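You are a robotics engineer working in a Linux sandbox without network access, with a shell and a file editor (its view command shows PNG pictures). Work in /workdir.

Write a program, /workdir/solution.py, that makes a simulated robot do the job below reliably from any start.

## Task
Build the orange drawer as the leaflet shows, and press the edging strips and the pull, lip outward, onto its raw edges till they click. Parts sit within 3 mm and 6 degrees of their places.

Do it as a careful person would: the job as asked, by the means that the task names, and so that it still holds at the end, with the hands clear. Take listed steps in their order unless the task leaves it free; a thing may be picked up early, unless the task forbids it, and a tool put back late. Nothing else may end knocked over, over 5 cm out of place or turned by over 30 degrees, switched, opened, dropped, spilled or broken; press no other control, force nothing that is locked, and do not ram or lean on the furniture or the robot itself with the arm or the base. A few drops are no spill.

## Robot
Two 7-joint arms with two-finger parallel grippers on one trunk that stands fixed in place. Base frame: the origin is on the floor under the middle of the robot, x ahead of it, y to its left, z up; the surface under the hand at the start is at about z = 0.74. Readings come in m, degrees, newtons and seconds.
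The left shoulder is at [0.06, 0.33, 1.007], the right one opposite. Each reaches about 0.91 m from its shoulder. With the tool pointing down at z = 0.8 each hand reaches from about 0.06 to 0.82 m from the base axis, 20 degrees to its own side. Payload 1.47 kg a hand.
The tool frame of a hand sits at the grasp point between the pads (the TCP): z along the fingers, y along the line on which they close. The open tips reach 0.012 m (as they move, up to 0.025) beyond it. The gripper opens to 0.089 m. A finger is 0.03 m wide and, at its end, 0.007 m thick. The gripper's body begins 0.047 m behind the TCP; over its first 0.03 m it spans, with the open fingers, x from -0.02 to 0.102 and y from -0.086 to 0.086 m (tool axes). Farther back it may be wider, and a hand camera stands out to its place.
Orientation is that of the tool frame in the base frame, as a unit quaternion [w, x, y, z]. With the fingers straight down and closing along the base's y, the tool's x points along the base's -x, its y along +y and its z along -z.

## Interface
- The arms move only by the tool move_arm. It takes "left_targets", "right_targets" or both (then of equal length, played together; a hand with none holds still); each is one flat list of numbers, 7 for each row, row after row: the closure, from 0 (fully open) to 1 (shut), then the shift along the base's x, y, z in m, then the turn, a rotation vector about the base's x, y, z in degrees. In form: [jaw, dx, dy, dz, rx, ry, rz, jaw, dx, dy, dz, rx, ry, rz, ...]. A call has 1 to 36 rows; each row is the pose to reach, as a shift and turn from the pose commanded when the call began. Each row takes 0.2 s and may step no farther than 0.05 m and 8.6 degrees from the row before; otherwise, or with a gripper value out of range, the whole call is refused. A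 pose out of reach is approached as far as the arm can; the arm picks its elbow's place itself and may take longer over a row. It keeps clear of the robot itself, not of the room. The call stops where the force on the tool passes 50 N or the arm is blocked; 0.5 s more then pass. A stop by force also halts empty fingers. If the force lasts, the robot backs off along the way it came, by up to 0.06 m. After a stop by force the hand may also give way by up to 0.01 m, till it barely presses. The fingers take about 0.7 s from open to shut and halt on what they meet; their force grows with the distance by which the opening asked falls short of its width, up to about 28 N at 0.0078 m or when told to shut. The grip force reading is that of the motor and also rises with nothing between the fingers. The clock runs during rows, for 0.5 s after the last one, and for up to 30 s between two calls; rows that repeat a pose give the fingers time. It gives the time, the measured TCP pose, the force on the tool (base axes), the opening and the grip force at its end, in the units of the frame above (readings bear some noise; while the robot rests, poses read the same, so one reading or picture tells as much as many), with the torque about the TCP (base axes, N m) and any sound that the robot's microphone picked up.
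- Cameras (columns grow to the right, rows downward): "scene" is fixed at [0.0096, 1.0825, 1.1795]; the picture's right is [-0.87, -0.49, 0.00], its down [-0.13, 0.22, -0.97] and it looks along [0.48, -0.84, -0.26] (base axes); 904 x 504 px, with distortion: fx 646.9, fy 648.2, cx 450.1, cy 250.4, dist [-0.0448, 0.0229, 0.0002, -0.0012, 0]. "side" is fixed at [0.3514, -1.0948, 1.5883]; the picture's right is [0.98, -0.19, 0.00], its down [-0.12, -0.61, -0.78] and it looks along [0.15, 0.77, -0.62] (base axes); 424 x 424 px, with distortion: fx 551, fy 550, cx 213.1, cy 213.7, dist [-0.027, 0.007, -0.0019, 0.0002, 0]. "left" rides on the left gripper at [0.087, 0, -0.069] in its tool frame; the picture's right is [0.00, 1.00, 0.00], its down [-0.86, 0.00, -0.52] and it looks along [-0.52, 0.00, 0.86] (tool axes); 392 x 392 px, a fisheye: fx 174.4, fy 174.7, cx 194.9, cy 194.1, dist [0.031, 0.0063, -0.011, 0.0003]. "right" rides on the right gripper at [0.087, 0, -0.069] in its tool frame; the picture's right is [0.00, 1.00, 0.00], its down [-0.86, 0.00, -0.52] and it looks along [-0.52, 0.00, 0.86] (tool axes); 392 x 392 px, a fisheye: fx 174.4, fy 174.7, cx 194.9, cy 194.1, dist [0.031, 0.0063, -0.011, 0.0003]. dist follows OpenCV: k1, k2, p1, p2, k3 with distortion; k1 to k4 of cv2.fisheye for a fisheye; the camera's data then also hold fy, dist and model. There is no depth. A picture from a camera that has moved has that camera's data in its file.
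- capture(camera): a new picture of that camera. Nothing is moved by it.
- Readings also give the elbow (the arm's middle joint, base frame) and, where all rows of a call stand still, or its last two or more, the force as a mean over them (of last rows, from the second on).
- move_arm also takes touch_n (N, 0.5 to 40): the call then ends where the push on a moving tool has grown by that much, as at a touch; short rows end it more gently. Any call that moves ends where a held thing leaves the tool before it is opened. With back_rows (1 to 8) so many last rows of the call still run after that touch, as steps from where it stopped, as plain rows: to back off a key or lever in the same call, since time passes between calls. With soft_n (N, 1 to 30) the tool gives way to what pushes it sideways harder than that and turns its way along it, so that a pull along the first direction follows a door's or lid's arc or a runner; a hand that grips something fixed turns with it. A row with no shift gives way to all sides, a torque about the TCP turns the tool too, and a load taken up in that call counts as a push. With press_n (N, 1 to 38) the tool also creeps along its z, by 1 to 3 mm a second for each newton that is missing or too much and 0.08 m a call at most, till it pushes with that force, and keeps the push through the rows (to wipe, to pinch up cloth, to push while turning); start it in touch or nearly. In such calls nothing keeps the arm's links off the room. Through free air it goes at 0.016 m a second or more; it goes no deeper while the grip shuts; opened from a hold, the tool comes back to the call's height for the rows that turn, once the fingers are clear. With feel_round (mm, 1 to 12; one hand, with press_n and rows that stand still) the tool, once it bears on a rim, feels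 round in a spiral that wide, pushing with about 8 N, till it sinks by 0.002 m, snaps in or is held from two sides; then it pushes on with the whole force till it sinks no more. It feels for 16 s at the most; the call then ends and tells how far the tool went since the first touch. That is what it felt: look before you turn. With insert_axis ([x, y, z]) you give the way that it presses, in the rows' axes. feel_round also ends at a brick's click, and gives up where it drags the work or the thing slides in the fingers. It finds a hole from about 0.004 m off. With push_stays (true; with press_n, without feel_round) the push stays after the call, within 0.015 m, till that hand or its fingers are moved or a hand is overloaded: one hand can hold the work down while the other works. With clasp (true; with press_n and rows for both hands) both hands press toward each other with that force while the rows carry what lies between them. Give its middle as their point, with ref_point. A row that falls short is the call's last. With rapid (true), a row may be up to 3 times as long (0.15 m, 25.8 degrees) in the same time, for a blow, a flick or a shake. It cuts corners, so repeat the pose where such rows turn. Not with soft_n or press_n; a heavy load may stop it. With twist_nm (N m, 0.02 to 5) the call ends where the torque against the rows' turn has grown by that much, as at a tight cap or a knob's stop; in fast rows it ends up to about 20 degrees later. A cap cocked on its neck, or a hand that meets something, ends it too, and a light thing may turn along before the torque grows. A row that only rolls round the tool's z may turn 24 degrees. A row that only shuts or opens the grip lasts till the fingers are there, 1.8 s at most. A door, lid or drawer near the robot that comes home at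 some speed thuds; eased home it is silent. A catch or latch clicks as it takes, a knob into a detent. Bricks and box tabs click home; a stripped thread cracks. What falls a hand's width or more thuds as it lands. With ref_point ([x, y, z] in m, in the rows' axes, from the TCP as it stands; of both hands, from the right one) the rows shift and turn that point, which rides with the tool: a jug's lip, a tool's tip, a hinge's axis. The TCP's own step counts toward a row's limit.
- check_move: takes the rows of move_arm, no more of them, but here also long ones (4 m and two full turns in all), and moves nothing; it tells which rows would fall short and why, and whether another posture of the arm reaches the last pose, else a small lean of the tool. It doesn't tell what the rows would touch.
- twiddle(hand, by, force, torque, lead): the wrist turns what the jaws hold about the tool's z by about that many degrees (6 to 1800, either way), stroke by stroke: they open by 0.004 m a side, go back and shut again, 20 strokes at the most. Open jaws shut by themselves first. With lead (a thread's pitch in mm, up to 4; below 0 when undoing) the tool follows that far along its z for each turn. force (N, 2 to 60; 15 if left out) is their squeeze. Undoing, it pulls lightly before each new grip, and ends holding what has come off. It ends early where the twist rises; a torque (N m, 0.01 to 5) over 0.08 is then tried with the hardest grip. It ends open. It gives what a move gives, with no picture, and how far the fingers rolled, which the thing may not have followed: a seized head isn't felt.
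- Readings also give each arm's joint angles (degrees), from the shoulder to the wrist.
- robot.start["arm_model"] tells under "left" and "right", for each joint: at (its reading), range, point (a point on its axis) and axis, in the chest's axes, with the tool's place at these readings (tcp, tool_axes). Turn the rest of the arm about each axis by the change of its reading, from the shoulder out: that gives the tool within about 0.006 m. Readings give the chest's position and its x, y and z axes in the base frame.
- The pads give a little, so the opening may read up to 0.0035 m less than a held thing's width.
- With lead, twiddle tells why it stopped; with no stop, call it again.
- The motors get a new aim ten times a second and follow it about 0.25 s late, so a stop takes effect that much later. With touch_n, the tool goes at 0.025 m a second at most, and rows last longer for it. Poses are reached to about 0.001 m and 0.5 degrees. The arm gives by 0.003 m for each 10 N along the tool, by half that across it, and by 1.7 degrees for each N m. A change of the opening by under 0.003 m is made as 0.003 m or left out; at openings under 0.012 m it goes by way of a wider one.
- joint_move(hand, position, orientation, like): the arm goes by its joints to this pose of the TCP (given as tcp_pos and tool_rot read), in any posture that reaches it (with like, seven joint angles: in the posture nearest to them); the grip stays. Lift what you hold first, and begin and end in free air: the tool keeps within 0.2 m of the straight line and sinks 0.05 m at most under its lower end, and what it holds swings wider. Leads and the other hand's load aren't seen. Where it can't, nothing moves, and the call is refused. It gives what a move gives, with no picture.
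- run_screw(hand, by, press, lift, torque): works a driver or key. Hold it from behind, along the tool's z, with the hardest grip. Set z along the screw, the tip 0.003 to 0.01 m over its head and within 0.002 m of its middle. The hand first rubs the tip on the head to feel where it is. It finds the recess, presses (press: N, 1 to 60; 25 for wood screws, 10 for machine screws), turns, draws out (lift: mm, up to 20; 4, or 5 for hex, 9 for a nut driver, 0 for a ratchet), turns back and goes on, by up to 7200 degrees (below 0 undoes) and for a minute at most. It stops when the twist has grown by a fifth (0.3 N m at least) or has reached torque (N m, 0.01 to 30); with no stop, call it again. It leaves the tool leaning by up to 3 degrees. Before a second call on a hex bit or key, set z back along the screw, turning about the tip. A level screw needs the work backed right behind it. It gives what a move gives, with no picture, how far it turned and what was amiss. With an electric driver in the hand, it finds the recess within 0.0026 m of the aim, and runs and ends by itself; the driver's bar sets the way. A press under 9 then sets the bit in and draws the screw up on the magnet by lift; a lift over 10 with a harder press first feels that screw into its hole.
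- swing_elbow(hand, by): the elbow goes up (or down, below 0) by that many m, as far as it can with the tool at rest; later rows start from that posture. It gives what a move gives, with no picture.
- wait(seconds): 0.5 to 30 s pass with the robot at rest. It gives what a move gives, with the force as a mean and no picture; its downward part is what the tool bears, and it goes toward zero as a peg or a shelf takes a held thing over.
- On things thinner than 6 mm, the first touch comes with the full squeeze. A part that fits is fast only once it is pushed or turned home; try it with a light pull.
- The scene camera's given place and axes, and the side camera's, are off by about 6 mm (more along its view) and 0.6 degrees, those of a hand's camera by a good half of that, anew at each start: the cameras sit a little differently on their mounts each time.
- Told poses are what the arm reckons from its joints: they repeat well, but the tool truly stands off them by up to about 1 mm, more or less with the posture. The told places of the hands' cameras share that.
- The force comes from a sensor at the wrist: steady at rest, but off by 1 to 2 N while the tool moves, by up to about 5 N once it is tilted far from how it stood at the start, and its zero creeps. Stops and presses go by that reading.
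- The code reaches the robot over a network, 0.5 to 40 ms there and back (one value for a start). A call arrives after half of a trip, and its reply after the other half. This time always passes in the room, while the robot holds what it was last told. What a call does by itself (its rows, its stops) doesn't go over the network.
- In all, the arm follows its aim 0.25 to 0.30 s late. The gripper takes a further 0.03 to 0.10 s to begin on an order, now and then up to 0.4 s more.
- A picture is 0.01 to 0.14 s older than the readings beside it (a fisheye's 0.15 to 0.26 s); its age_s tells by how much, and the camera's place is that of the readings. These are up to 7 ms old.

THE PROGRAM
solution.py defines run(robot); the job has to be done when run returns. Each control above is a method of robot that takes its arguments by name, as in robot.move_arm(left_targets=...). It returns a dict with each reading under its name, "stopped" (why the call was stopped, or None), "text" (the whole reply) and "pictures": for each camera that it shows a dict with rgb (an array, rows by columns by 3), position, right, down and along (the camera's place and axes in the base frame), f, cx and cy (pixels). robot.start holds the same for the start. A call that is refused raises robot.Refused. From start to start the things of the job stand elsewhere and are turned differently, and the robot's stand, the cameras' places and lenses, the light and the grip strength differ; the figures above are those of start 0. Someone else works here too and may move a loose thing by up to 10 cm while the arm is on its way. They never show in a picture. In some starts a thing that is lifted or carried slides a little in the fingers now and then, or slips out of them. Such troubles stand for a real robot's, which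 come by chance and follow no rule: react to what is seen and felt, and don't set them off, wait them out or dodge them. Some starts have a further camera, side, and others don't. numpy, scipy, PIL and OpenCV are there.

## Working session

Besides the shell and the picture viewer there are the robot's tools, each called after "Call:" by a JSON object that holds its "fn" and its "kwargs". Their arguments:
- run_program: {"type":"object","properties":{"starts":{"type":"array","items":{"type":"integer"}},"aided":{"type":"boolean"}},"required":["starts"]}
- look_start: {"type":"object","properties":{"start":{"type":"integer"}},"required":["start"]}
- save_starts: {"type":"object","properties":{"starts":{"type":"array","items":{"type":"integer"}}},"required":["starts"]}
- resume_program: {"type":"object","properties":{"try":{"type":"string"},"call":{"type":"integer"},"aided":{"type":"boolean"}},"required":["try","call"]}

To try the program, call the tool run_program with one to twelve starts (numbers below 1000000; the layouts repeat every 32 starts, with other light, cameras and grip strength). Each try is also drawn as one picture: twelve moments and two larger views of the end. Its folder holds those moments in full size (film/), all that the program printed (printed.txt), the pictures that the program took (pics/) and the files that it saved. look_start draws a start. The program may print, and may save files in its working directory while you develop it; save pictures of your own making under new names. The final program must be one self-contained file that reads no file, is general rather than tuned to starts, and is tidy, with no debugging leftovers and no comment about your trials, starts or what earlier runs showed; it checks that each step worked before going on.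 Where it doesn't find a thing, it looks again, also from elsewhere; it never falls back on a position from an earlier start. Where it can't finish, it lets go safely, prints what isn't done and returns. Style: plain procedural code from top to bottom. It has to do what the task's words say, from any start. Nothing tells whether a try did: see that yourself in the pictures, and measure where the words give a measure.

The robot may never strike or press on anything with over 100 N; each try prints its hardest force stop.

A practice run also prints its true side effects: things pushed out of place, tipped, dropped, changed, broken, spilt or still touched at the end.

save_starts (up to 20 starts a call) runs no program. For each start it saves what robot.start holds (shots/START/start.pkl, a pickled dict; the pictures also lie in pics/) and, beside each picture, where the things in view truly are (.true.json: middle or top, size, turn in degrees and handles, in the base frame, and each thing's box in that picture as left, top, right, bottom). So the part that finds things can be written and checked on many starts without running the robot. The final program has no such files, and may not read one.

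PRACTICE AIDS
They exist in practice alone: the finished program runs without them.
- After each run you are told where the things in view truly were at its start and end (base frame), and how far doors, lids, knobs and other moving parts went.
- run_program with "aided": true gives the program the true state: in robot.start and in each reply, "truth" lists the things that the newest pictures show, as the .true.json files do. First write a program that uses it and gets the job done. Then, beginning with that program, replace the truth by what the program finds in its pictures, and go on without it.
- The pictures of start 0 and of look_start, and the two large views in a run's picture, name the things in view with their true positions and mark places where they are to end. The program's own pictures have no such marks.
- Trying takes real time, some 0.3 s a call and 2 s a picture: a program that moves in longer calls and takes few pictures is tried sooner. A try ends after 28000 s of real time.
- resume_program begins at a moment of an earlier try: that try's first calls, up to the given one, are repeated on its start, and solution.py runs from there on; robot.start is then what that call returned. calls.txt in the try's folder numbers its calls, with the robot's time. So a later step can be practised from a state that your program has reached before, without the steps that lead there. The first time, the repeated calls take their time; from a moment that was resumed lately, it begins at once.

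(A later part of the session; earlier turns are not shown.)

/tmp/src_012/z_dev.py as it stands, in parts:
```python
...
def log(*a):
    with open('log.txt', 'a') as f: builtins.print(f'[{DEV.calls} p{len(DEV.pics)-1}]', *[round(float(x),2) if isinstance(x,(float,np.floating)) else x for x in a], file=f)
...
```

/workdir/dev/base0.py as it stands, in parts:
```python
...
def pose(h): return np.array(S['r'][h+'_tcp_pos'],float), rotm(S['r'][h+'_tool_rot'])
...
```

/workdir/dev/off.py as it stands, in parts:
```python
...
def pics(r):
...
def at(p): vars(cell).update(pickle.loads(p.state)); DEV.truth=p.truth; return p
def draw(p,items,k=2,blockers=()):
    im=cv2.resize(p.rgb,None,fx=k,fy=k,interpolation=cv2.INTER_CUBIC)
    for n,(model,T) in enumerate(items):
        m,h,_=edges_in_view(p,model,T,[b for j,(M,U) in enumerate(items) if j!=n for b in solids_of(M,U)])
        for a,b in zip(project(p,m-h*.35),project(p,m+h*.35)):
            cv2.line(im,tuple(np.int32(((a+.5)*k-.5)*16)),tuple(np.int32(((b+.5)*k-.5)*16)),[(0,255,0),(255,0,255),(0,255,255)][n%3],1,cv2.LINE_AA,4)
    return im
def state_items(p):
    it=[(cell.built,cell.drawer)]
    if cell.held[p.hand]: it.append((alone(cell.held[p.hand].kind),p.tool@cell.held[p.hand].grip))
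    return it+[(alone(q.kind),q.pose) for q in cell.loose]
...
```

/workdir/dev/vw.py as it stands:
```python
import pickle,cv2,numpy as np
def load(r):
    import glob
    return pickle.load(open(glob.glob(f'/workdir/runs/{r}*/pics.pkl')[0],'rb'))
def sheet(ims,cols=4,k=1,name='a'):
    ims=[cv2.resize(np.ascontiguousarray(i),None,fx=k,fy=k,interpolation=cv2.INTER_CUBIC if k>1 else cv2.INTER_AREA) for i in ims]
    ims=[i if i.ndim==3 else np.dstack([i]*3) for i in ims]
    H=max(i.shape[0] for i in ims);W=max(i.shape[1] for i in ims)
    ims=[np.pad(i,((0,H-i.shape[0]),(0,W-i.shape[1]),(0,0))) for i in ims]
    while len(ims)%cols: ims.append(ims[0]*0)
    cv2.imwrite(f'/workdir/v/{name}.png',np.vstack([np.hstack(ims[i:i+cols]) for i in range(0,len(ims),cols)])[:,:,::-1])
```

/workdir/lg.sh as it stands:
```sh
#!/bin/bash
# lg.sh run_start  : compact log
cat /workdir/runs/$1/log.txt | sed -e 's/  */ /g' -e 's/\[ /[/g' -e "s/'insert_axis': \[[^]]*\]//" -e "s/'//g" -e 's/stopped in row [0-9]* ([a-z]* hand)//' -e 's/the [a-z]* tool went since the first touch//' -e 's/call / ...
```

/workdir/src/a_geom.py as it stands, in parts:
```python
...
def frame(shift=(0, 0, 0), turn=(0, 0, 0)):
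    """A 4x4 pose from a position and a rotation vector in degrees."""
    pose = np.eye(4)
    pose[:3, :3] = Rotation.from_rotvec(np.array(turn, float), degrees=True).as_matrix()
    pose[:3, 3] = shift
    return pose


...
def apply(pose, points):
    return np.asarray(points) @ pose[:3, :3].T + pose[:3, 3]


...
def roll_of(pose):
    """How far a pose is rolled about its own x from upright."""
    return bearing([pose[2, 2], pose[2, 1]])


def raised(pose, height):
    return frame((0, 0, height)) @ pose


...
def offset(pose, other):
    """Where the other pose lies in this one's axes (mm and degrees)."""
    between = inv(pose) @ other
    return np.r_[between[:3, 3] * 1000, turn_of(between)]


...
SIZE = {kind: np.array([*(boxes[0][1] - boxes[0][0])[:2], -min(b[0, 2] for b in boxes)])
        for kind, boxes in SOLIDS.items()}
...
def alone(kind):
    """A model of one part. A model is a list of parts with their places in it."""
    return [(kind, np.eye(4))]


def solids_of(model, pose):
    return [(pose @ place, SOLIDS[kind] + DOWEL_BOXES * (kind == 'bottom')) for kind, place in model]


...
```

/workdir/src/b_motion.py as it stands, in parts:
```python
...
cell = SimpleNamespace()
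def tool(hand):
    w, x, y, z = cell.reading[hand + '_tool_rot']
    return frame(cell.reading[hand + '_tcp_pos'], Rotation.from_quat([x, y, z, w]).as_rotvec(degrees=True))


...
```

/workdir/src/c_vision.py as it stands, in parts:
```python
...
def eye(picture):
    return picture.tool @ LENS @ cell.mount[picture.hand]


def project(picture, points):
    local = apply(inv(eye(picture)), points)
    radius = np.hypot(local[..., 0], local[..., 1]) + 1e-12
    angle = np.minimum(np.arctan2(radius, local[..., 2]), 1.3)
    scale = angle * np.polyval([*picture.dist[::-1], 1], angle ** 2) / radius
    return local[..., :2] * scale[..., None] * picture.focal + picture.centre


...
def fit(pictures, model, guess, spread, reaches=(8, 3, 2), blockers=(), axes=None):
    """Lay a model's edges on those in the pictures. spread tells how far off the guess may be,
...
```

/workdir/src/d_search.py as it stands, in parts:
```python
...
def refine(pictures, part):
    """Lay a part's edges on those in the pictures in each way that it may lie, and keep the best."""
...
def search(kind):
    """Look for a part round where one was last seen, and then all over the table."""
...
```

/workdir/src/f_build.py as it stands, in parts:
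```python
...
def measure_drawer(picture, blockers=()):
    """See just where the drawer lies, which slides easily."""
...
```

Call:
{"fn": "run_program", "kwargs": {"starts": [32,19,37,22,9,42,33,34,38,40,44,45], "aided": true}}

```text
start 32: the program ran to its end; ended at 966 s after 567 calls; force stops 0; side effects: none; picture: runs/017_start32/film.png
truly, at the start (base frame, m): drawer bottom middle [0.646, -0.079, 0.753], turned 9.0 degrees; orange drawer front middle [0.793, 0.227, 0.769], turned -87.0 degrees; long drawer back middle [0.735, 0.193, 0.765], turned -91.0 degrees; slotted drawer side middle [0.493, 0.071, 0.765], turned -5.0 degrees; slotted drawer side middle [0.515, 0.265, 0.771], turned -90.0 degrees; long divider middle [0.699, -0.315, 0.765], turned -90.0 degrees; long divider middle [0.738, -0.315, 0.765], turned -90.0 degrees; short divider middle [0.582, -0.315, 0.765], turned -90.0 degrees; short divider middle [0.621, -0.315, 0.765], turned -90.0 degrees; short divider middle [0.66, -0.315, 0.765], turned -90.0 degrees; short edging strip middle [0.437, -0.383, 0.746], turned 114.0 degrees; short edging strip middle [0.504, -0.315, 0.761], turned -90.0 degrees; long edging strip middle [0.543, -0.315, 0.761], turned -90.0 degrees; edge pull strip middle [0.459, 0.265, 0.761], turned -90.0 degrees
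truly, at the end (base frame, m): drawer bottom middle [0.528, -0.079, 0.753], turned 10.0 degrees; orange drawer front middle [0.541, -0.157, 0.785], turned 10.0 degrees; long drawer back middle [0.514, -0.002, 0.781], turned 10.0 degrees; slotted drawer side middle [0.431, -0.096, 0.781], turned -80.0 degrees; slotted drawer side middle [0.624, -0.062, 0.781], turned 100.0 degrees; long divider middle [0.523, -0.056, 0.775], turned -170.0 degrees; long divider middle [0.531, -0.102, 0.775], turned -170.0 degrees; short divider middle [0.528, -0.079, 0.775], turned -80.0 degrees; short divider middle [0.482, -0.087, 0.775], turned -80.0 degrees; short divider middle [0.573, -0.071, 0.775], turned -80.0 degrees; short edging strip middle [0.624, -0.062, 0.808], turned -80.0 degrees; short edging strip middle [0.431, -0.096, 0.808], turned -80.0 degrees; long edging strip middle [0.514, -0.002, 0.808], turned -170.0 degrees; edge pull strip middle [0.543, -0.163, 0.816], turned 10.0 degrees
The drawer is built.

start 19: the program ran to its end; ended at 1098 s after 661 calls; force stops 0; side effects: none; picture: runs/017_start19/film.png
truly, at the start (base frame, m): drawer bottom middle [0.622, -0.061, 0.753], turned -83.0 degrees; orange drawer front middle [0.777, 0.093, 0.769], turned 106.0 degrees; long drawer back middle [0.512, 0.098, 0.765], turned 174.0 degrees; slotted drawer side middle [0.462, -0.053, 0.765], turned 62.0 degrees; slotted drawer side middle [0.515, 0.265, 0.771], turned -90.0 degrees; long divider middle [0.699, -0.315, 0.765], turned -90.0 degrees; long divider middle [0.738, -0.315, 0.765], turned -90.0 degrees; short divider middle [0.582, -0.315, 0.765], turned -90.0 degrees; short divider middle [0.621, -0.315, 0.765],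 turned -90.0 degrees; short divider middle [0.66, -0.315, 0.765], turned -90.0 degrees; short edging strip middle [0.434, -0.406, 0.747], turned 121.0 degrees; short edging strip middle [0.504, -0.315, 0.761], turned -90.0 degrees; long edging strip middle [0.543, -0.315, 0.761], turned -90.0 degrees; edge pull strip middle [0.459, 0.265, 0.761], turned -90.0 degrees
truly, at the end (base frame, m): drawer bottom middle [0.542, -0.059, 0.753], turned -82.0 degrees; orange drawer front middle [0.464, -0.07, 0.785], turned 98.0 degrees; long drawer back middle [0.619, -0.047, 0.781], turned 98.0 degrees; slotted drawer side middle [0.528, 0.038, 0.781], turned -172.0 degrees; slotted drawer side middle [0.557, -0.156, 0.781], turned 8.0 degrees; long divider middle [0.565, -0.055, 0.775], turned -82.0 degrees; long divider middle [0.519, -0.062, 0.775], turned -82.0 degrees; short divider middle [0.542, -0.058, 0.775], turned -172.0 degrees; short divider middle [0.535, -0.013, 0.775], turned -171.0 degrees; short divider middle [0.549, -0.104, 0.775], turned -171.0 degrees; short edging strip middle [0.557, -0.156, 0.808], turned -172.0 degrees; short edging strip middle [0.528, 0.038, 0.808], turned -172.0 degrees; long edging strip middle [0.619, -0.047, 0.808], turned -82.0 degrees; edge pull strip middle [0.458, -0.071, 0.816], turned -82.0 degrees
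Trouble: the short strip is not in its place
Trouble: the pull slipped out of the fingers
The drawer is built.

start 37: the program ran to its end; ended at 1158 s after 687 calls; force stops 0; side effects: none; picture: runs/017_start37/film.png
truly, at the start (base frame, m): drawer bottom middle [0.649, 0.074, 0.753], turned -44.0 degrees; orange drawer front middle [0.68, 0.365, 0.775], turned -90.0 degrees; long drawer back middle [0.625, 0.365, 0.771], turned -90.0 degrees; slotted drawer side middle [0.57, 0.365, 0.771], turned -90.0 degrees; slotted drawer side middle [0.878, 0.364, 0.765], turned 103.0 degrees; long divider middle [0.699, -0.215, 0.765], turned -90.0 degrees; long divider middle [0.738, -0.215, 0.765], turned -90.0 degrees; short divider middle [0.582, -0.215, 0.765], turned -90.0 degrees; short divider middle [0.621, -0.215, 0.765], turned -90.0 degrees; short divider middle [0.66, -0.215, 0.765], turned -90.0 degrees; short edging strip middle [0.437, -0.016, 0.747], turned 59.0 degrees; short edging strip middle [0.471, -0.217, 0.753], turned -177.0 degrees; long edging strip middle [0.787, -0.252, 0.747], turned -90.0 degrees; edge pull strip middle [0.52, 0.436, 0.759], turned 90.0 degrees
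truly, at the end (base frame, m): drawer bottom middle [0.517, 0.074, 0.753], turned -38.0 degrees; orange drawer front middle [0.468, 0.012, 0.785], turned 142.0 degrees; long drawer back middle [0.566, 0.135, 0.781], turned 141.0 degrees; slotted drawer side middle [0.441, 0.135, 0.781], turned -129.0 degrees; slotted drawer side middle [0.594, 0.014, 0.781], turned 51.0 degrees; long divider middle [0.532, 0.093, 0.775], turned 142.0 degrees; long divider middle [0.502, 0.056, 0.775], turned 142.0 degrees; short divider middle [0.517, 0.075, 0.775], turned -128.0 degrees; short divider middle [0.481, 0.103, 0.775], turned -128.0 degrees; short divider middle [0.553, 0.046, 0.775], turned -128.0 degrees; short edging strip middle [0.441, 0.135, 0.808], turned 51.0 degrees; short edging strip middle [0.594, 0.014, 0.808], turned -128.0 degrees; long edging strip middle [0.566, 0.135, 0.808], turned 141.0 degrees; edge pull strip middle [0.464, 0.007, 0.816], turned -38.0 degrees
Trouble: the fingers did not get round the long strip
Trouble: the fingers did not get round the long strip
The drawer is built.

start 22: the program ran to its end; ended at 1181 s after 719 calls; force stops 0; side effects: none; picture: runs/017_start22/film.png
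truly, at the start (base frame, m): drawer bottom middle [0.627, 0.108, 0.753], turned -79.0 degrees; orange drawer front middle [0.804, 0.221, 0.769], turned -89.0 degrees; long drawer back middle [0.676, 0.46, 0.769], turned 95.0 degrees; slotted drawer side middle [0.663, 0.279, 0.765], turned 15.0 degrees; slotted drawer side middle [0.515, 0.365, 0.771], turned -90.0 degrees; long divider middle [0.699, -0.215, 0.765], turned -90.0 degrees; long divider middle [0.738, -0.215, 0.765], turned -90.0 degrees; short divider middle [0.582, -0.215, 0.765], turned -90.0 degrees; short divider middle [0.621, -0.215, 0.765], turned -90.0 degrees; short divider middle [0.66, -0.215, 0.765], turned -90.0 degrees; short edging strip middle [0.465, -0.215, 0.761], turned -90.0 degrees; short edging strip middle [0.504, -0.215, 0.761], turned -90.0 degrees; long edging strip middle [0.447, -0.008, 0.747], turned 72.0 degrees; edge pull strip middle [0.459, 0.365, 0.761], turned -90.0 degrees
truly, at the end (base frame, m): drawer bottom middle [0.502, 0.106, 0.753], turned -76.0 degrees; orange drawer front middle [0.425, 0.087, 0.785], turned -76.0 degrees; long drawer back middle [0.577, 0.126, 0.781], turned -76.0 degrees; slotted drawer side middle [0.478, 0.201, 0.781], turned -166.0 degrees; slotted drawer side middle [0.526, 0.011, 0.781], turned 14.0 degrees; long divider middle [0.524, 0.112, 0.775], turned -76.0 degrees; long divider middle [0.479, 0.101, 0.775], turned -76.0 degrees; short divider middle [0.502, 0.107, 0.775], turned -166.0 degrees; short divider middle [0.49, 0.151, 0.775], turned -166.0 degrees; short divider middle [0.513, 0.062, 0.775], turned -166.0 degrees; short edging strip middle [0.526, 0.011, 0.808], turned -166.0 degrees; short edging strip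 middle [0.478, 0.201, 0.808], turned -166.0 degrees; long edging strip middle [0.577, 0.126, 0.808], turned 104.0 degrees; edge pull strip middle [0.419, 0.085, 0.816], turned -76.0 degrees
Trouble: the long strip is no longer where it was seen
Trouble: the short divider slipped out of the fingers
The drawer is built.

start 9: the program ran to its end; ended at 1006 s after 588 calls; force stops 0; side effects: none; picture: runs/017_start9/film.png
truly, at the start (base frame, m): drawer bottom middle [0.572, 0.102, 0.753], turned 29.0 degrees; orange drawer front middle [0.692, 0.469, 0.769], turned 84.0 degrees; long drawer back middle [0.573, 0.498, 0.77], turned -87.0 degrees; slotted drawer side middle [0.52, 0.415, 0.771], turned -90.0 degrees; slotted drawer side middle [0.465, 0.415, 0.771], turned -90.0 degrees; long divider middle [0.649, -0.165, 0.765], turned -90.0 degrees; long divider middle [0.688, -0.165, 0.765], turned -90.0 degrees; short divider middle [0.532, -0.165, 0.765], turned -90.0 degrees; short divider middle [0.571, -0.165, 0.765], turned -90.0 degrees; short divider middle [0.61, -0.165, 0.765], turned -90.0 degrees; short edging strip middle [0.379, -0.016, 0.747], turned 106.0 degrees; short edging strip middle [0.454, -0.165, 0.761], turned -90.0 degrees; long edging strip middle [0.376, -0.211, 0.748], turned 94.0 degrees; edge pull strip middle [0.409, 0.415, 0.761], turned -90.0 degrees
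truly, at the end (base frame, m): drawer bottom middle [0.478, 0.104, 0.753], turned 32.0 degrees; orange drawer front middle [0.52, 0.037, 0.785], turned 32.0 degrees; long drawer back middle [0.436, 0.17, 0.781], turned -147.0 degrees; slotted drawer side middle [0.56, 0.157, 0.781], turned 122.0 degrees; slotted drawer side middle [0.395, 0.051, 0.781], turned -58.0 degrees; long divider middle [0.465, 0.124, 0.775], turned -147.0 degrees; long divider middle [0.49, 0.084, 0.775], turned -148.0 degrees; short divider middle [0.477, 0.104, 0.775], turned -57.0 degrees; short divider middle [0.439, 0.079, 0.775], turned -57.0 degrees; short divider middle [0.516, 0.129, 0.775], turned -58.0 degrees; short edging strip middle [0.395, 0.051, 0.808], turned 122.0 degrees; short edging strip middle [0.56, 0.157, 0.808], turned -58.0 degrees; long edging strip middle [0.436, 0.17, 0.808], turned 33.0 degrees; edge pull strip middle [0.524, 0.032, 0.816], turned 32.0 degrees
The drawer is built.

start 42: the program ran to its end; ended at 1119 s after 642 calls; force stops 0; side effects: none; picture: runs/017_start42/film.png
truly, at the start (base frame, m): drawer bottom middle [0.704, 0.102, 0.753], turned -89.0 degrees; orange drawer front middle [0.852, 0.494, 0.769], turned 134.0 degrees; long drawer back middle [0.675, 0.415, 0.771], turned -90.0 degrees; slotted drawer side middle [0.783, 0.306, 0.765], turned -23.0 degrees; slotted drawer side middle [0.565, 0.415, 0.771], turned -90.0 degrees; long divider middle [0.749, -0.165, 0.765], turned -90.0 degrees; long divider middle [0.788, -0.165, 0.765], turned -90.0 degrees; short divider middle [0.632, -0.165, 0.765], turned -90.0 degrees; short divider middle [0.671, -0.165, 0.765], turned -90.0 degrees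; short divider middle [0.71, -0.165, 0.765], turned -90.0 degrees; short edging strip middle [0.515, -0.165, 0.761], turned -90.0 degrees; short edging strip middle [0.47, -0.125, 0.747], turned -84.0 degrees; long edging strip middle [0.593, -0.165, 0.761], turned -90.0 degrees; edge pull strip middle [0.509, 0.415, 0.761], turned -90.0 degrees
truly, at the end (base frame, m): drawer bottom middle [0.525, 0.105, 0.753], turned -87.0 degrees; orange drawer front middle [0.446, 0.101, 0.785], turned 93.0 degrees; long drawer back middle [0.603, 0.109, 0.781], turned 93.0 degrees; slotted drawer side middle [0.53, 0.007, 0.781], turned 3.0 degrees; slotted drawer side middle [0.52, 0.203, 0.781], turned -177.0 degrees; long divider middle [0.549, 0.106, 0.775], turned -87.0 degrees; long divider middle [0.502, 0.104, 0.775], turned -87.0 degrees; short divider middle [0.525, 0.105, 0.775], turned -177.0 degrees; short divider middle [0.523, 0.151, 0.775], turned -177.0 degrees; short divider middle [0.527, 0.059, 0.775], turned -177.0 degrees; short edging strip middle [0.53, 0.007, 0.808], turned -177.0 degrees; short edging strip middle [0.52, 0.203, 0.808], turned 3.0 degrees; long edging strip middle [0.603, 0.109, 0.808], turned -87.0 degrees; edge pull strip middle [0.44, 0.1, 0.816], turned -87.0 degrees
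Trouble: the fingers did not get round the short strip
The drawer is built.

start 33: the program ran to its end; ended at 1033 s after 611 calls; force stops 0; side effects: none; picture: runs/017_start33/film.png
truly, at the start (base frame, m): drawer bottom middle [0.526, 0.096, 0.753], turned 82.0 degrees; orange drawer front middle [0.676, 0.366, 0.769], turned -94.0 degrees; long drawer back middle [0.575, 0.365, 0.771], turned -90.0 degrees; slotted drawer side middle [0.52, 0.365, 0.771], turned -90.0 degrees; slotted drawer side middle [0.669, 0.113, 0.765], turned -85.0 degrees; long divider middle [0.649, -0.215, 0.765], turned -90.0 degrees; long divider middle [0.688, -0.215, 0.765], turned -90.0 degrees; short divider middle [0.532, -0.227, 0.765], turned -89.0 degrees; short divider middle [0.571, -0.215, 0.765], turned -90.0 degrees; short divider middle [0.61, -0.215, 0.765], turned -90.0 degrees; short edging strip middle [0.415, -0.215, 0.761], turned -90.0 degrees; short edging strip middle [0.355, -0.273, 0.747], turned -87.0 degrees; long edging strip middle [0.493, -0.215, 0.761], turned -90.0 degrees; edge pull strip middle [0.409, 0.365, 0.761], turned -90.0 degrees
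truly, at the end (base frame, m): drawer bottom middle [0.499, 0.096, 0.753], turned 83.0 degrees; orange drawer front middle [0.578, 0.086, 0.785], turned 83.0 degrees; long drawer back middle [0.422, 0.105, 0.781], turned 84.0 degrees; slotted drawer side middle [0.51, 0.193, 0.781], turned 173.0 degrees; slotted drawer side middle [0.488, -0.002, 0.781], turned -7.0 degrees; long divider middle [0.476, 0.098, 0.775], turned -97.0 degrees; long divider middle [0.523, 0.093, 0.775], turned -97.0 degrees; short divider middle [0.494, 0.05, 0.775], turned 173.0 degrees; short divider middle [0.499, 0.096, 0.775], turned 173.0 degrees; short divider middle [0.505, 0.141, 0.775], turned 173.0 degrees; short edging strip middle [0.488, -0.002, 0.808], turned 173.0 degrees; short edging strip middle [0.51, 0.193, 0.808], turned 173.0 degrees; long edging strip middle [0.422, 0.105, 0.808], turned -96.0 degrees; edge pull strip middle [0.584, 0.086, 0.816], turned 83.0 degrees
Trouble: the back slipped out of the fingers
Trouble: the left arm was stopped on its way
The drawer is built.

start 34: the program ran to its end; ended at 992 s after 601 calls; force stops 0; side effects: none; picture: runs/017_start34/film.png
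truly, at the start (base frame, m): drawer bottom middle [0.498, 0.056, 0.753], turned -180.0 degrees; orange drawer front middle [0.63, 0.415, 0.775], turned -90.0 degrees; long drawer back middle [0.728, 0.129, 0.765], turned 81.0 degrees; slotted drawer side middle [0.52, 0.415, 0.771], turned -90.0 degrees; slotted drawer side middle [0.543, 0.223, 0.765], turned 147.0 degrees; long divider middle [0.649, -0.165, 0.765], turned -90.0 degrees; long divider middle [0.688, -0.165, 0.765], turned -90.0 degrees; short divider middle [0.532, -0.165, 0.765], turned -90.0 degrees; short divider middle [0.571, -0.165, 0.765], turned -90.0 degrees; short divider middle [0.61, -0.165, 0.765], turned -90.0 degrees; short edging strip middle [0.415, -0.165, 0.761], turned -90.0 degrees; short edging strip middle [0.454, -0.165, 0.761], turned -90.0 degrees; long edging strip middle [0.474, -0.071, 0.747], turned 180.0 degrees; edge pull strip middle [0.409, 0.415, 0.761], turned -90.0 degrees
truly, at the end (base frame, m): drawer bottom middle [0.499, 0.056, 0.753], turned -180.0 degrees; orange drawer front middle [0.498, 0.135, 0.785], turned -180.0 degrees; long drawer back middle [0.499, -0.022, 0.781], turned -180.0 degrees; slotted drawer side middle [0.401, 0.056, 0.781], turned -90.0 degrees; slotted drawer side middle [0.597, 0.057, 0.781], turned 90.0 degrees; long divider middle [0.499, 0.033, 0.775], turned -180.0 degrees; long divider middle [0.498, 0.08, 0.775], turned -180.0 degrees; short divider middle [0.499, 0.056, 0.775], turned -89.0 degrees; short divider middle [0.545, 0.057, 0.775], turned -89.0 degrees; short divider middle [0.453, 0.056, 0.775], turned -90.0 degrees; short edging strip middle [0.401, 0.056, 0.808], turned -89.0 degrees; short edging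 strip middle [0.597, 0.057, 0.808], turned -89.0 degrees; long edging strip middle [0.499, -0.022, 0.808], turned -180.0 degrees; edge pull strip middle [0.498, 0.142, 0.816], turned -180.0 degrees
Trouble: the short strip is no longer where it was seen
The drawer is built.

start 38: the program ran to its end; ended at 922 s after 562 calls; force stops 0; side effects: none; picture: runs/017_start38/film.png
truly, at the start (base frame, m): drawer bottom middle [0.603, -0.051, 0.753], turned 169.0 degrees; orange drawer front middle [0.63, 0.315, 0.775], turned -90.0 degrees; long drawer back middle [0.48, 0.195, 0.765], turned 3.0 degrees; slotted drawer side middle [0.776, 0.263, 0.765], turned 40.0 degrees; slotted drawer side middle [0.465, 0.315, 0.771], turned -90.0 degrees; long divider middle [0.649, -0.265, 0.765], turned -90.0 degrees; long divider middle [0.688, -0.265, 0.765], turned -90.0 degrees; short divider middle [0.532, -0.265, 0.765], turned -90.0 degrees; short divider middle [0.571, -0.265, 0.765], turned -90.0 degrees; short divider middle [0.61, -0.265, 0.765], turned -90.0 degrees; short edging strip middle [0.42, -0.08, 0.747], turned -112.0 degrees; short edging strip middle [0.454, -0.265, 0.761], turned -90.0 degrees; long edging strip middle [0.363, -0.331, 0.747], turned 98.0 degrees; edge pull strip middle [0.512, 0.384, 0.76], turned -89.0 degrees
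truly, at the end (base frame, m): drawer bottom middle [0.531, -0.052, 0.753], turned 170.0 degrees; orange drawer front middle [0.545, 0.026, 0.785], turned -10.0 degrees; long drawer back middle [0.517, -0.129, 0.781], turned -10.0 degrees; slotted drawer side middle [0.434, -0.035, 0.781], turned -100.0 degrees; slotted drawer side middle [0.627, -0.069, 0.781], turned 80.0 degrees; long divider middle [0.527, -0.075, 0.775], turned 170.0 degrees; long divider middle [0.535, -0.029, 0.775], turned 170.0 degrees; short divider middle [0.531, -0.052, 0.775], turned -100.0 degrees; short divider middle [0.576, -0.06, 0.775], turned -100.0 degrees; short divider middle [0.485, -0.044, 0.775], turned -100.0 degrees; short edging strip middle [0.627, -0.069, 0.808], turned -100.0 degrees; short edging strip middle [0.434, -0.035, 0.808], turned -100.0 degrees; long edging strip middle [0.517, -0.129, 0.808], turned 170.0 degrees; edge pull strip middle [0.546, 0.032, 0.816], turned 170.0 degrees
The drawer is built.

start 40: the program ran to its end; ended at 918 s after 542 calls; force stops 0; side effects: none; picture: runs/017_start40/film.png
truly, at the start (base frame, m): drawer bottom middle [0.562, 0.057, 0.753], turned 169.0 degrees; orange drawer front middle [0.775, 0.313, 0.773], turned 2.0 degrees; long drawer back middle [0.625, 0.315, 0.771], turned -90.0 degrees; slotted drawer side middle [0.756, 0.169, 0.765], turned -90.0 degrees; slotted drawer side middle [0.515, 0.315, 0.771], turned -90.0 degrees; long divider middle [0.699, -0.265, 0.765], turned -90.0 degrees; long divider middle [0.738, -0.265, 0.765], turned -90.0 degrees; short divider middle [0.582, -0.265, 0.765], turned -90.0 degrees; short divider middle [0.621, -0.265, 0.765],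 turned -90.0 degrees; short divider middle [0.66, -0.265, 0.765], turned -90.0 degrees; short edging strip middle [0.453, -0.366, 0.748], turned 118.0 degrees; short edging strip middle [0.534, -0.084, 0.747], turned 5.0 degrees; long edging strip middle [0.543, -0.265, 0.761], turned -90.0 degrees; edge pull strip middle [0.459, 0.315, 0.761], turned -90.0 degrees
truly, at the end (base frame, m): drawer bottom middle [0.562, 0.057, 0.753], turned 169.0 degrees; orange drawer front middle [0.578, 0.134, 0.785], turned -11.0 degrees; long drawer back middle [0.547, -0.02, 0.781], turned -11.0 degrees; slotted drawer side middle [0.659, 0.038, 0.781], turned 79.0 degrees; slotted drawer side middle [0.466, 0.075, 0.781], turned -101.0 degrees; long divider middle [0.558, 0.034, 0.775], turned 169.0 degrees; long divider middle [0.567, 0.08, 0.775], turned 169.0 degrees; short divider middle [0.563, 0.057, 0.775], turned -101.0 degrees; short divider middle [0.608, 0.048, 0.775], turned -101.0 degrees; short divider middle [0.517, 0.066, 0.775], turned -101.0 degrees; short edging strip middle [0.466, 0.075, 0.808], turned -101.0 degrees; short edging strip middle [0.659, 0.038, 0.808], turned 79.0 degrees; long edging strip middle [0.547, -0.02, 0.808], turned 169.0 degrees; edge pull strip middle [0.579, 0.14, 0.816], turned 169.0 degrees
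The drawer is built.

start 44: the program ran to its end; ended at 990 s after 582 calls; force stops 0; side effects: none; picture: runs/017_start44/film.png
truly, at the start (base frame, m): drawer bottom middle [0.56, 0.07, 0.753], turned -90.0 degrees; orange drawer front middle [0.709, 0.241, 0.769], turned -100.0 degrees; long drawer back middle [0.575, 0.365, 0.771], turned -90.0 degrees; slotted drawer side middle [0.52, 0.365, 0.771], turned -90.0 degrees; slotted drawer side middle [0.494, 0.215, 0.765], turned 2.0 degrees; long divider middle [0.649, -0.215, 0.765], turned -90.0 degrees; long divider middle [0.688, -0.215, 0.765], turned -90.0 degrees; short divider middle [0.532, -0.215, 0.765], turned -90.0 degrees; short divider middle [0.571, -0.215, 0.765], turned -90.0 degrees; short divider middle [0.61, -0.215, 0.765], turned -90.0 degrees; short edging strip middle [0.415, -0.215, 0.761], turned -90.0 degrees; short edging strip middle [0.454, -0.215, 0.761], turned -90.0 degrees; long edging strip middle [0.527, -0.082, 0.747], turned -166.0 degrees; edge pull strip middle [0.365, 0.353, 0.75], turned -96.0 degrees; leaflet middle [0.887, 0.179, 0.873], turned -99.0 degrees
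truly, at the end (base frame, m): drawer bottom middle [0.56, 0.071, 0.753], turned -90.0 degrees; orange drawer front middle [0.481, 0.07, 0.785], turned 90.0 degrees; long drawer back middle [0.638, 0.071, 0.781], turned 90.0 degrees; slotted drawer side middle [0.561, -0.027, 0.781], turned 0.0 degrees; slotted drawer side middle [0.56, 0.169, 0.781], turned -180.0 degrees; long divider middle [0.584, 0.071, 0.775], turned -90.0 degrees; long divider middle [0.537, 0.071, 0.775], turned -90.0 degrees; short divider middle [0.56, 0.117, 0.775], turned -180.0 degrees; short divider middle [0.56, 0.071, 0.775], turned -180.0 degrees; short divider middle [0.561, 0.025, 0.775], turned -180.0 degrees; short edging strip middle [0.561, -0.027, 0.808], turned -180.0 degrees; short edging strip middle [0.56, 0.169, 0.808], turned -180.0 degrees; long edging strip middle [0.638, 0.071, 0.808], turned -90.0 degrees; edge pull strip middle [0.475, 0.07, 0.816], turned -90.0 degrees
The drawer is built.

start 45: the program ran to its end; ended at 869 s after 525 calls; force stops 0; side effects: none; picture: runs/017_start45/film.png
truly, at the start (base frame, m): drawer bottom middle [0.482, 0.12, 0.753], turned -167.0 degrees; orange drawer front middle [0.718, 0.404, 0.773], turned -147.0 degrees; long drawer back middle [0.575, 0.365, 0.771], turned -90.0 degrees; slotted drawer side middle [0.52, 0.365, 0.771], turned -90.0 degrees; slotted drawer side middle [0.465, 0.365, 0.771], turned -90.0 degrees; long divider middle [0.649, -0.215, 0.765], turned -90.0 degrees; long divider middle [0.688, -0.215, 0.765], turned -90.0 degrees; short divider middle [0.532, -0.215, 0.765], turned -90.0 degrees; short divider middle [0.571, -0.215, 0.765], turned -90.0 degrees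; short divider middle [0.61, -0.215, 0.765], turned -90.0 degrees; short edging strip middle [0.341, -0.215, 0.747], turned 67.0 degrees; short edging strip middle [0.415, -0.067, 0.747], turned 9.0 degrees; long edging strip middle [0.493, -0.215, 0.761], turned -90.0 degrees; edge pull strip middle [0.409, 0.365, 0.761], turned -90.0 degrees
truly, at the end (base frame, m): drawer bottom middle [0.483, 0.119, 0.753], turned -167.0 degrees; orange drawer front middle [0.465, 0.196, 0.785], turned -167.0 degrees; long drawer back middle [0.501, 0.043, 0.781], turned -166.0 degrees; slotted drawer side middle [0.387, 0.096, 0.781], turned -77.0 degrees; slotted drawer side middle [0.578, 0.142, 0.781], turned 103.0 degrees; long divider middle [0.489, 0.097, 0.775], turned -167.0 degrees; long divider middle [0.477, 0.142, 0.775], turned -167.0 degrees; short divider middle [0.483, 0.119, 0.775], turned -76.0 degrees; short divider middle [0.528, 0.13, 0.775], turned -76.0 degrees; short divider middle [0.438, 0.109, 0.775], turned -77.0 degrees; short edging strip middle [0.387, 0.096, 0.808], turned -77.0 degrees; short edging strip middle [0.578, 0.142, 0.808], turned 104.0 degrees; long edging strip middle [0.501, 0.043, 0.808], turned -166.0 degrees; edge pull strip middle [0.463, 0.202, 0.816], turned -167.0 degrees
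The drawer is built.
```

```bash
cd /workdir && cp -r src dev/src_v17 && ./lg.sh 017_start19 | grep -B24 -A14 -m1 TROUBLE | grep -v "{touch_n: 2.5}" | cut -c1-130; echo ==33; ./lg.sh 017_start33 | sed -n '/pick left back/,/PRESSED back/p' | grep -v -E "touch_n: (2.5|8)|press_n" | cut -c1-190 | head -30
```

```text
[504 p119] right {touch_n: 6} [435.5 -407.5 774.1] [0.3, 0.0, 0.2] [-0.02, 0.05, 0.0] 31.6 
[505 p119] gripped 15.9 of 15.4 [0.4 0.2 0.1] [-0.04, 0.07, -0.01]
[508 p120] held 0.61 0.46 [-0.24 0.57 0.47 -0. 0.31 -0.31]
[508 p120] drawer 0.73 0.74 [0.69 -4.03 -0.59 -0.16]
[509 p120] right {touch_n: 4} [553.8 -156.6 860.6] [0.2, -0.1, -0.3] [-0.01, 0.03, -0.01] 15.9 
[510 p120] right {touch_n: 4} [553.9 -155.9 853.9] [0.4, 0.5, -0.5] [-0.1, 0.05, -0.01] 15.9 
[511 p121] held 0.64 0.42 [0.14 0.08 0.1 0. 0.04 -0.1 ]
[511 p121] drawer 0.79 0.82 [-1.08 1.97 0.34 0.17]
[512 p121] stage 13.0 False [0.33 -0.43 -0.39 -0.08]
[513 p121] stage 3.0 False [0.51 0.15 6.11 -0.08]
[515 p121] stage 3.0 True [-0.5 0.1 5.81 0.26]
[517 p121] stage 3.0 True [-1.22 -0.6 5.11 -0.08]
[519 p121] stage 3.0 True [-1.9 -1.11 2.51 0.03]
[520 p121] right {touch_n: 6} [553.8 -156.1 840. ] [0.7, 0.2, 0.1] [-0.03, 0.08, -0.03] 15.9 : TOUCH
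[520 p121] pushed 5.11 False
[524 p122] drawer 0.78 0.8 [0.27 -0.05 -0.55 0.02]
[527 p122] right {touch_n: 4} [553.6 -156.2 844.5] [0.2, 0.6, 0.7] [-0.09, 0.02, 0.0] 0.0 : TOUCH
[528 p122] right {press_n: 28, } [553.9 -156.2 844.2] [-1.9, -1.1, 29.3] [-0.2, 0.48, 0.02] 0.0 
[531 p122] right {touch_n: 4} [515.5 -161.6 846.4] [0.5, 0.4, 0.1] [-0.05, 0.05, -0.02] 0.0 : TOUCH
[532 p122] TROUBLE the short strip is not in its place
[538 p125] drawer [542.43 -58.44 755.9 -0.15 -0.47 -81.18] [0.25 0.34 0.71 0.71 0.71 0.36 0.22 0.11 0.12 0.13 0.2 0.21]
[548 p130] found short strip -27/59/0(536,59,785 r-90 m0) -26/64/68(527,35,817 r-0 m3) -13/46/66(552,-153,813 r-7 m5) -11/42/18(45
[558 p135] examined short strip 0.66 0.63 roll -0.67 margin 17
[568 p140] examined short strip 0.67 0.51 roll 0.85 margin 29
[568 p140] pick right short strip roll 0 along 0 cost -1.45
[570 p141] checked 0.8 0.87 [-1.77 -0.79 0. -0. -0.07 -0.05]
[571 p141] right {touch_n: 8} [556.5 -156.1 855.8] [0.1, 0.3, -0.1] [-0.06, 0.01, 0.0] 31.6 
[572 p142] checked 0.77 0.73 [0.44 -0.68 0.18 0. 0.05 -0.07]
[573 p142] right {touch_n: 6} [555.5 -156.2 837.7] [0.1, 0.1, 0.0] [-0.01, 0.0, -0.01] 31.6 
[574 p142] gripped 15.9 of 15.4 [-0.1 0. -0.1] [-0.03, 0.0, -0.01]
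[577 p143] held 0.73 0.75 [-1.92 0.73 -0.1 -0. 0.14 -0.3 ]
[577 p143] drawer 0.73 0.75 [0.24 -2.33 -0.33 -0.13]
[578 p143] right {touch_n: 4} [556.6 -154.2 859.5] [0.2, 0.2, -0.5] [-0.05, 0.03, -0.02] 15.9 
[579 p143] right {touch_n: 4} [557.1 -155.3 852.3] [0.2, 0.4, 0.1] [-0.07, 0.02, -0.01] 15.9 
==33
[79 p30] pick left back roll 0 along 0 cost -3.11
[81 p31] checked 0.89 0.84 [-0.45 0.99 -0.19 0. -0.13 -0.2 ]
[83 p32] checked 0.89 0.78 [-0.02 -1.19 -0.52 0. -0.12 0.19]
[84 p32] left {touch_n: 6} [574.5 364.6 793.5] [-0.2, -0.1, 0.1] [0.01, -0.02, 0.01] 32.0 
[85 p32] gripped 16.0 of 16.0 [0.5 -0.3 0.5] [0.04, -0.01, 0.01]
[86 p32] TROUBLE the back slipped out of the fingers
[87 p32] left {} [561.6 364.5 864. ] [-0.1, 0.1, -0.7] [-0.03, 0.0, 0.02] 0.0 : the held thing left the tool; the commanded pose is now the measured one
[87 p32] TROUBLE the left arm was stopped on its way
[94 p35] drawer [499.11 96.55 755.07 -0.02 -0.2 83.57] [0.22 0.21 0.73 0.73 0.73 0.22 0.22 0.73 0.73 0.73 0.15 0.21]
[105 p40] found back -29/73/56(575,364,797 r6 m41) -20/44/21(667,366,816 r162 m18) -16/60/52(415,371,743 r-174 m28) -14/27/34(844,155,801 r92 m2) -13/25/30(850,119,796 r90 m0) -12/35/26(356,
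[115 p45] examined back 0.85 0.79 roll -0.05 margin 82
[125 p50] examined back 0.85 0.74 roll -0.01 margin 85
[125 p50] pick left back roll 0 along 0 cost -3.11
[127 p51] checked 0.9 0.85 [-0.2 0.07 -0.03 0. -0.04 0.05]
[129 p52] checked 0.89 0.79 [0.49 -0.1 -0.34 0. -0.12 0.06]
[130 p52] left {touch_n: 6} [574.5 363.6 794.5] [-0.3, 0.1, -0.2] [-0.03, -0.04, 0.0] 31.7 
[131 p52] gripped 16.0 of 16.0 [0.4 0.1 -0.3] [-0.02, -0.05, 0.0]
[135 p53] held 0.83 0.76 [-0.14 0.17 0.03 0. -0.3 0.03]
[135 p53] drawer 0.83 0.85 [-1.1 1.17 0.33 0.13]
[136 p53] left {touch_n: 4} [419.8 104.3 829.2] [-0.1, 0.1, -1.1] [-0.02, 0.0, 0.01] 16.0 
[137 p53] left {touch_n: 4} [420.1 103.9 822.4] [-0.2, -0.1, -1.1] [0.0, -0.02, 0.02] 16.0 
[138 p54] held 0.88 0.76 [-0.06 0.01 -0.01 0. 0.11 0. ]
[138 p54] drawer 0.86 0.88 [0.38 -0.47 0.42 -0.15]
[139 p54] stage 14.0 False [-0.32 0.17 -0.21 0.25]
[140 p54] stage 0.0 False [-0.52 0.15 8.89 0.25]
[142 p54] stage 0.0 True [-0.41 0.06 0.39 0.25]
[143 p54] left {touch_n: 6} [421.1 104.8 804.7] [-0.2, -0.2, 0.0] [0.11, -0.03, 0.0] 16.0 : TOUCH
[143 p54] pushed 0.09 False
[147 p55] drawer 0.87 0.89 [-0.24 -0.47 -0.69 -0.08]
[150 p55] left {touch_n: 4} [414. 41.3 830.4] [-0.4, -0.2, 1.0] [0.01, -0.02, 0.0] 0.0 : TOUCH
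```

```bash
cd /workdir && ./lg.sh 017_start37 | sed -n '/examined long strip/,/PRESSED long strip/p' | grep -v -E "touch_n: (2.5|8)|press_n|drawer" | cut -c1-120 | head -26; echo; ./lg.sh 017_start34 | grep -B5 -A4 -m1 TROUBLE | cut -c1-130
```

```text
[407 p90] examined long strip 0.8 0.82 roll -2.79 margin 40
[407 p90] pick right long strip roll 0 along 0 cost -0.57
[409 p91] checked 0.8 0.75 [-1.59 -0.42 0.52 -0. 0.09 -0.06]
[411 p92] checked 0.79 0.77 [0.8 -0.25 -0.18 -0. -0.1 0.07]
[412 p92] right {touch_n: 6} [784.7 -252.4 778.7] [0.0, -0.1, 0.1] [0.04, 0.05, -0.01] 31.5 : TOUCH
[414 p92] TROUBLE the fingers did not get round the long strip
[430 p100] found long strip -52/81/67(786,-252,753 r-7 m32) -14/25/14(761,-253,801 r17 m5) -2/27/25(886,8,778 r-48 m1) -
[431 p100] SHORT right [-163.5, -63.5, 144.1, 42.0, 32.2, 81.1, -97.0] [-0.35 0.04 -0.7 -0.24 0.08 -0.05]
[434 p100] UNWIND right [0.0, 20.0, 4.5, 72.5, -1.7, 87.6, -86.0] [-0.01 0.77 -0.3 0.08 -0.08 -0.21]
[444 p105] examined long strip 0.71 0.76 roll -2.61 margin 22
[454 p110] examined long strip 0.8 0.81 roll -3.2 margin 43
[454 p110] pick right long strip roll 0 along 18.0 cost 0.09
[457 p111] checked 0.76 0.79 [-1.26 -0.79 -0.18 0. 0.03 0.07]
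[459 p112] checked 0.76 0.62 [-0.05 -0.47 0.37 0. 0.03 0.06]
[460 p112] right {touch_n: 6} [784.9 -269.5 778.3] [-1.7, -0.2, 4.5] [-0.01, 0.14, 0.01] 32.0 
[462 p112] TROUBLE the fingers did not get round the long strip
[478 p120] found long strip -52/78/77(786,-251,754 r1 m39) -14/27/7(750,-251,789 r-45 m4) -2/46/35(716,-504,776 r-40 m5)
[488 p125] examined long strip 0.73 0.67 roll -5.31 margin 28
[498 p130] examined long strip 0.77 0.76 roll -3.4 margin 42
[498 p130] pick right long strip roll 0 along 18.0 cost 0.1
[500 p131] checked 0.8 0.8 [-0.4 0.13 0.34 0. 0.04 0.14]
[502 p132] checked 0.77 0.64 [-0.11 0.24 0.08 -0. -0.09 0.1 ]
[503 p132] right {touch_n: 6} [785.6 -233.5 772.3] [0.3, -0.2, -0.7] [0.03, 0.03, 0.0] 31.5 
[504 p132] gripped 16.5 of 15.4 [0. -0.3 -0.6] [0.05, 0.0, 0.0]
[507 p133] held 0.72 0.7 [-1.52 0.5 -0.66 -0. -0.13 -0.06]
[508 p133] right {touch_n: 4} [580.5 124.2 859.6] [0.4, -0.6, -0.9] [0.08, 0.03, -0.01] 16.5 

[412 p89] right {press_n: 28, } [436.3 -21.1 838.9] [-3.9, -3.7, 32.5] [-0.03, 0.23, -0.03] 0.0 
[413 p89] PRESSED long strip [-0.09 -0.14 -0.49] True
[423 p94] examined short strip 0.42 0.44 roll 42.9 margin 2
[423 p94] pick right short strip roll -42.9 along 53.6 cost 2.09
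[425 p95] checked 0.32 0.21 [-0.38 0.8 -0.18 0.01 -0.01 0.78]
[425 p95] TROUBLE the short strip is no longer where it was seen
[431 p98] drawer [498.98 56.56 755.72 -0. 0.37 -179.38] [0.29 0.39 0.77 0.77 0.77 0.39 0.27 0.18 0.18 0.18 0.2 0.23]
[441 p103] found short strip -33/64/64(455,-165,767 r-1 m15) -28/57/53(407,-166,751 r-86 m5) -16/60/32(513,93,805 r53 m11) -12/53/
[452 p108] examined short strip 0.66 0.43 roll 116.69 margin 3
[463 p113] examined short strip 0.7 0.74 roll 0.39 margin 50
```

```bash
cd /workdir/dev && export OMP_NUM_THREADS=1 && cat > e2.py <<'E'
import re,sys,glob,collections,numpy as np
W=collections.defaultdict(collections.Counter); Pu=collections.defaultdict(list)
for f in sum([glob.glob(f'/workdir/runs/{r}_*/log.txt') for r in sys.argv[1:]],[]):
    kind=None;cur=collections.Counter();n=0
    for l in open(f):
        m=re.search(r'\] pick \w+ ([a-z ]+?) (roll|\d)',l)
        if m: kind=m[1];cur=collections.Counter();n=0
        m=re.search(r'stage ([\d.-]+) True',l)
        if m: cur[round(float(m[1]))]+=1
        m=re.search(r'pushed ([\d.-]+) (\w+)',l)
        if m:
            W[kind][tuple(sorted(cur.items(),reverse=True))]+=1; Pu[kind].append(float(m[1]))
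            if sum(cur.values())>2: print(f.split('/')[-2],l.split(']')[0],kind,dict(cur),m[1])
for k in W: print(k,' '.join(f"{'+'.join('%dx%d'%e for e in w) or 'none'}:{n}" for w,n in W[k].most_common()),'pushed',np.percentile(Pu[k],[0,50,90,97,100]).round(1))
E
python3 e2.py 014 017; python3 - <<'E'
import pickle
last=None
for i,d in enumerate(pickle.load(open('/workdir/runs/017_start34/pics.pkl','rb'))[:96]):
    t=[(x['centre'],x['tilt']) for x in d['truth'] if x['name']=='short edging strip' and x['centre'][0]<.44]
    if t and t!=last: print(i,d['call'],t); last=t
E
```

```text
014_start39 [413 p81 short strip {3: 4} 3.71
014_start21 [106 p34 back {0: 4} 0.81
014_start22 [209 p53 front {0: 3} -0.19
014_start22 [375 p73 short divider {22: 1, 6: 2} 0.11
017_start19 [520 p121 short strip {3: 3} 5.11
017_start44 [201 p53 front {0: 3} -0.15
017_start37 [189 p54 side {0: 4} -0.43
017_start37 [561 p144 short strip {3: 3} 1.03
017_start42 [236 p61 front {0: 6} -0.91
back 0x1:12 none:10 0x4:1 0x2:1 pushed [-0.7  0.7  1.2  1.3  1.4]
side 0x1:38 none:14 0x2:3 0x4:1 pushed [-1.   0.1  1.   1.1  1.4]
front 0x1:15 none:3 0x3:2 0x6:1 pushed [-1.6 -0.2  0.3  0.4  0.6]
long divider 40x1:18 none:17 40x1+6x1:4 6x1:3 pushed [-1.2 -0.   0.5  0.8  1.4]
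short divider 6x1:24 none:21 22x1+6x1:12 22x1:4 22x1+6x2:1 45x1+6x1:1 pushed [-1.5  0.1  0.8  1.2  2.6]
long strip none:20 pushed [0.6 1.9 4.  4.7 5.4]
short strip none:27 3x1:9 3x2:2 3x3:2 3x4:1 pushed [-0.3  1.4  3.7  5.   5.1]
pull none:19 pushed [-0.8  0.7  2.1  3.1  4.2]
0 4 [([0.415, -0.165, 0.761], 0)]
```

```bash
cd /workdir/dev && export OMP_NUM_THREADS=1 && cat > v4.py <<'E'
from off import *
# v4.py run:pic ... : zoom on the held part's end, with the state noted at the following picture
ims=[];C={}
for a in sys.argv[1:]:
    r,i=a.split(':'); r=r.replace('_','_start'); P=C[r]=C.get(r) or pics(r); n=i.count('+'); i=int(i.strip('+'))
    at(P[i+n]); p=P[i]; h=cell.held[p.hand]; T=p.tool@h.grip
    e=project(p,apply(T,[[np.sign(h.grip[0,0])*SIZE[h.kind][0]/2,0,0]]))[0]
    im=draw(p,state_items(p),5); x,y=np.int32(e*5); ims.append(np.ascontiguousarray(im[y-230:y+230,x-230:x+230]))
sheet(ims,4)
E
python3 v4.py 017_19:120+ 017_19:121 017_37:144 014_39:81; python3 - <<'E'
from off import *
P=pics('017_start34'); at(P[94]); Q=P[90:95]
part=min([p for p in cell.loose if p.kind=='short strip'],key=lambda p:abs(p.pose[0,3]-.454)); T=part.pose.copy()
print([ (offset(np.eye(4),p.pose)[:3],round(roll_of(p.pose)),round(p.score,2)) for p in cell.loose if p.kind=='short strip'])
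for dz in (0,-.008,.008,.016):
    part.pose=raised(T,dz); t=time.time(); refine(Q,part); print(dz,part.pose[:3,3]*1000,round(roll_of(part.pose)),round(part.score,2),round(time.time()-t,1))
E
```

```text
[(array([ 415.72, -164.95,  768.86]), 2, np.float64(0.71)), (array([ 453.79, -164.47,  752.65]), -28, np.float64(0.56))]
0 [ 457.05 -162.04  751.32] 43 0.42 0.6
-0.008 [ 446.58 -162.76  744.04] -93 0.46 0.6
0.008 [ 453.81 -164.23  768.08] 3 0.73 0.6
0.016 [ 453.85 -164.23  768.1 ] 1 0.74 0.6
```

View /workdir/v/a.png

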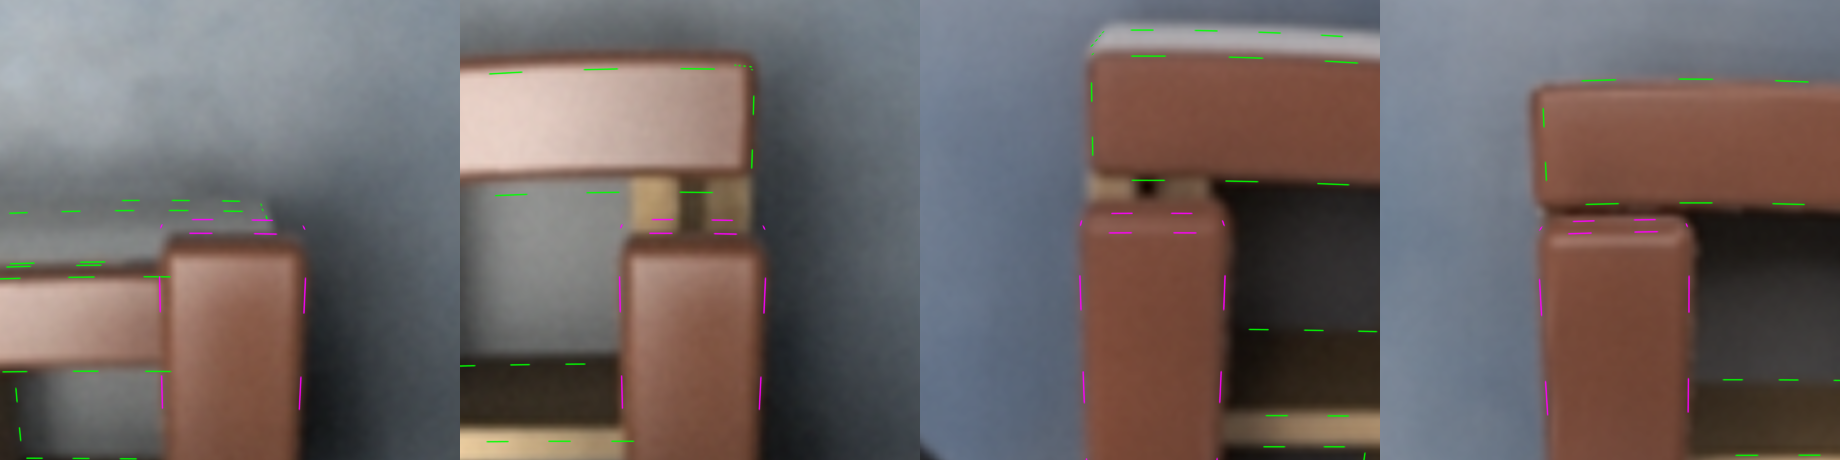

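```bash
cd /workdir/dev && export OMP_NUM_THREADS=1 && python3 - <<'E'
from off import *
P=pics('017_start19'); p=at(P[121]); h=cell.held[p.hand]; B=solids_of(alone(h.kind),p.tool@h.grip); D=cell.drawer
for y in (-4,-2,0,2,4):
    s=fit([p],cell.built,D@frame((0,y/1000,0)),(2,2,.7,.05,.05,.8),(3,2),B); print(y,offset(D,s.pose),round(s.score,2),round(s.weakest,2))
measure_drawer(p,B)
sheet([draw(p,state_items(p),3)[:900]],1)
E
```

```text
-4 [-0.75 -3.97  0.67 -0.01 -0.01  0.33] 0.56 0.36
-2 [-0.82 -4.    0.61  0.    0.    0.29] 0.56 0.36
0 [-1.06  1.97  0.34  0.01  0.06  0.17] 0.79 0.82
2 [-1.06  1.98  0.34  0.01  0.06  0.17] 0.79 0.82
4 [-1.07  1.98  0.34  0.01  0.07  0.16] 0.78 0.8
 drawer 0.79 0.82 [-1.08  1.97  0.34  0.17]
```

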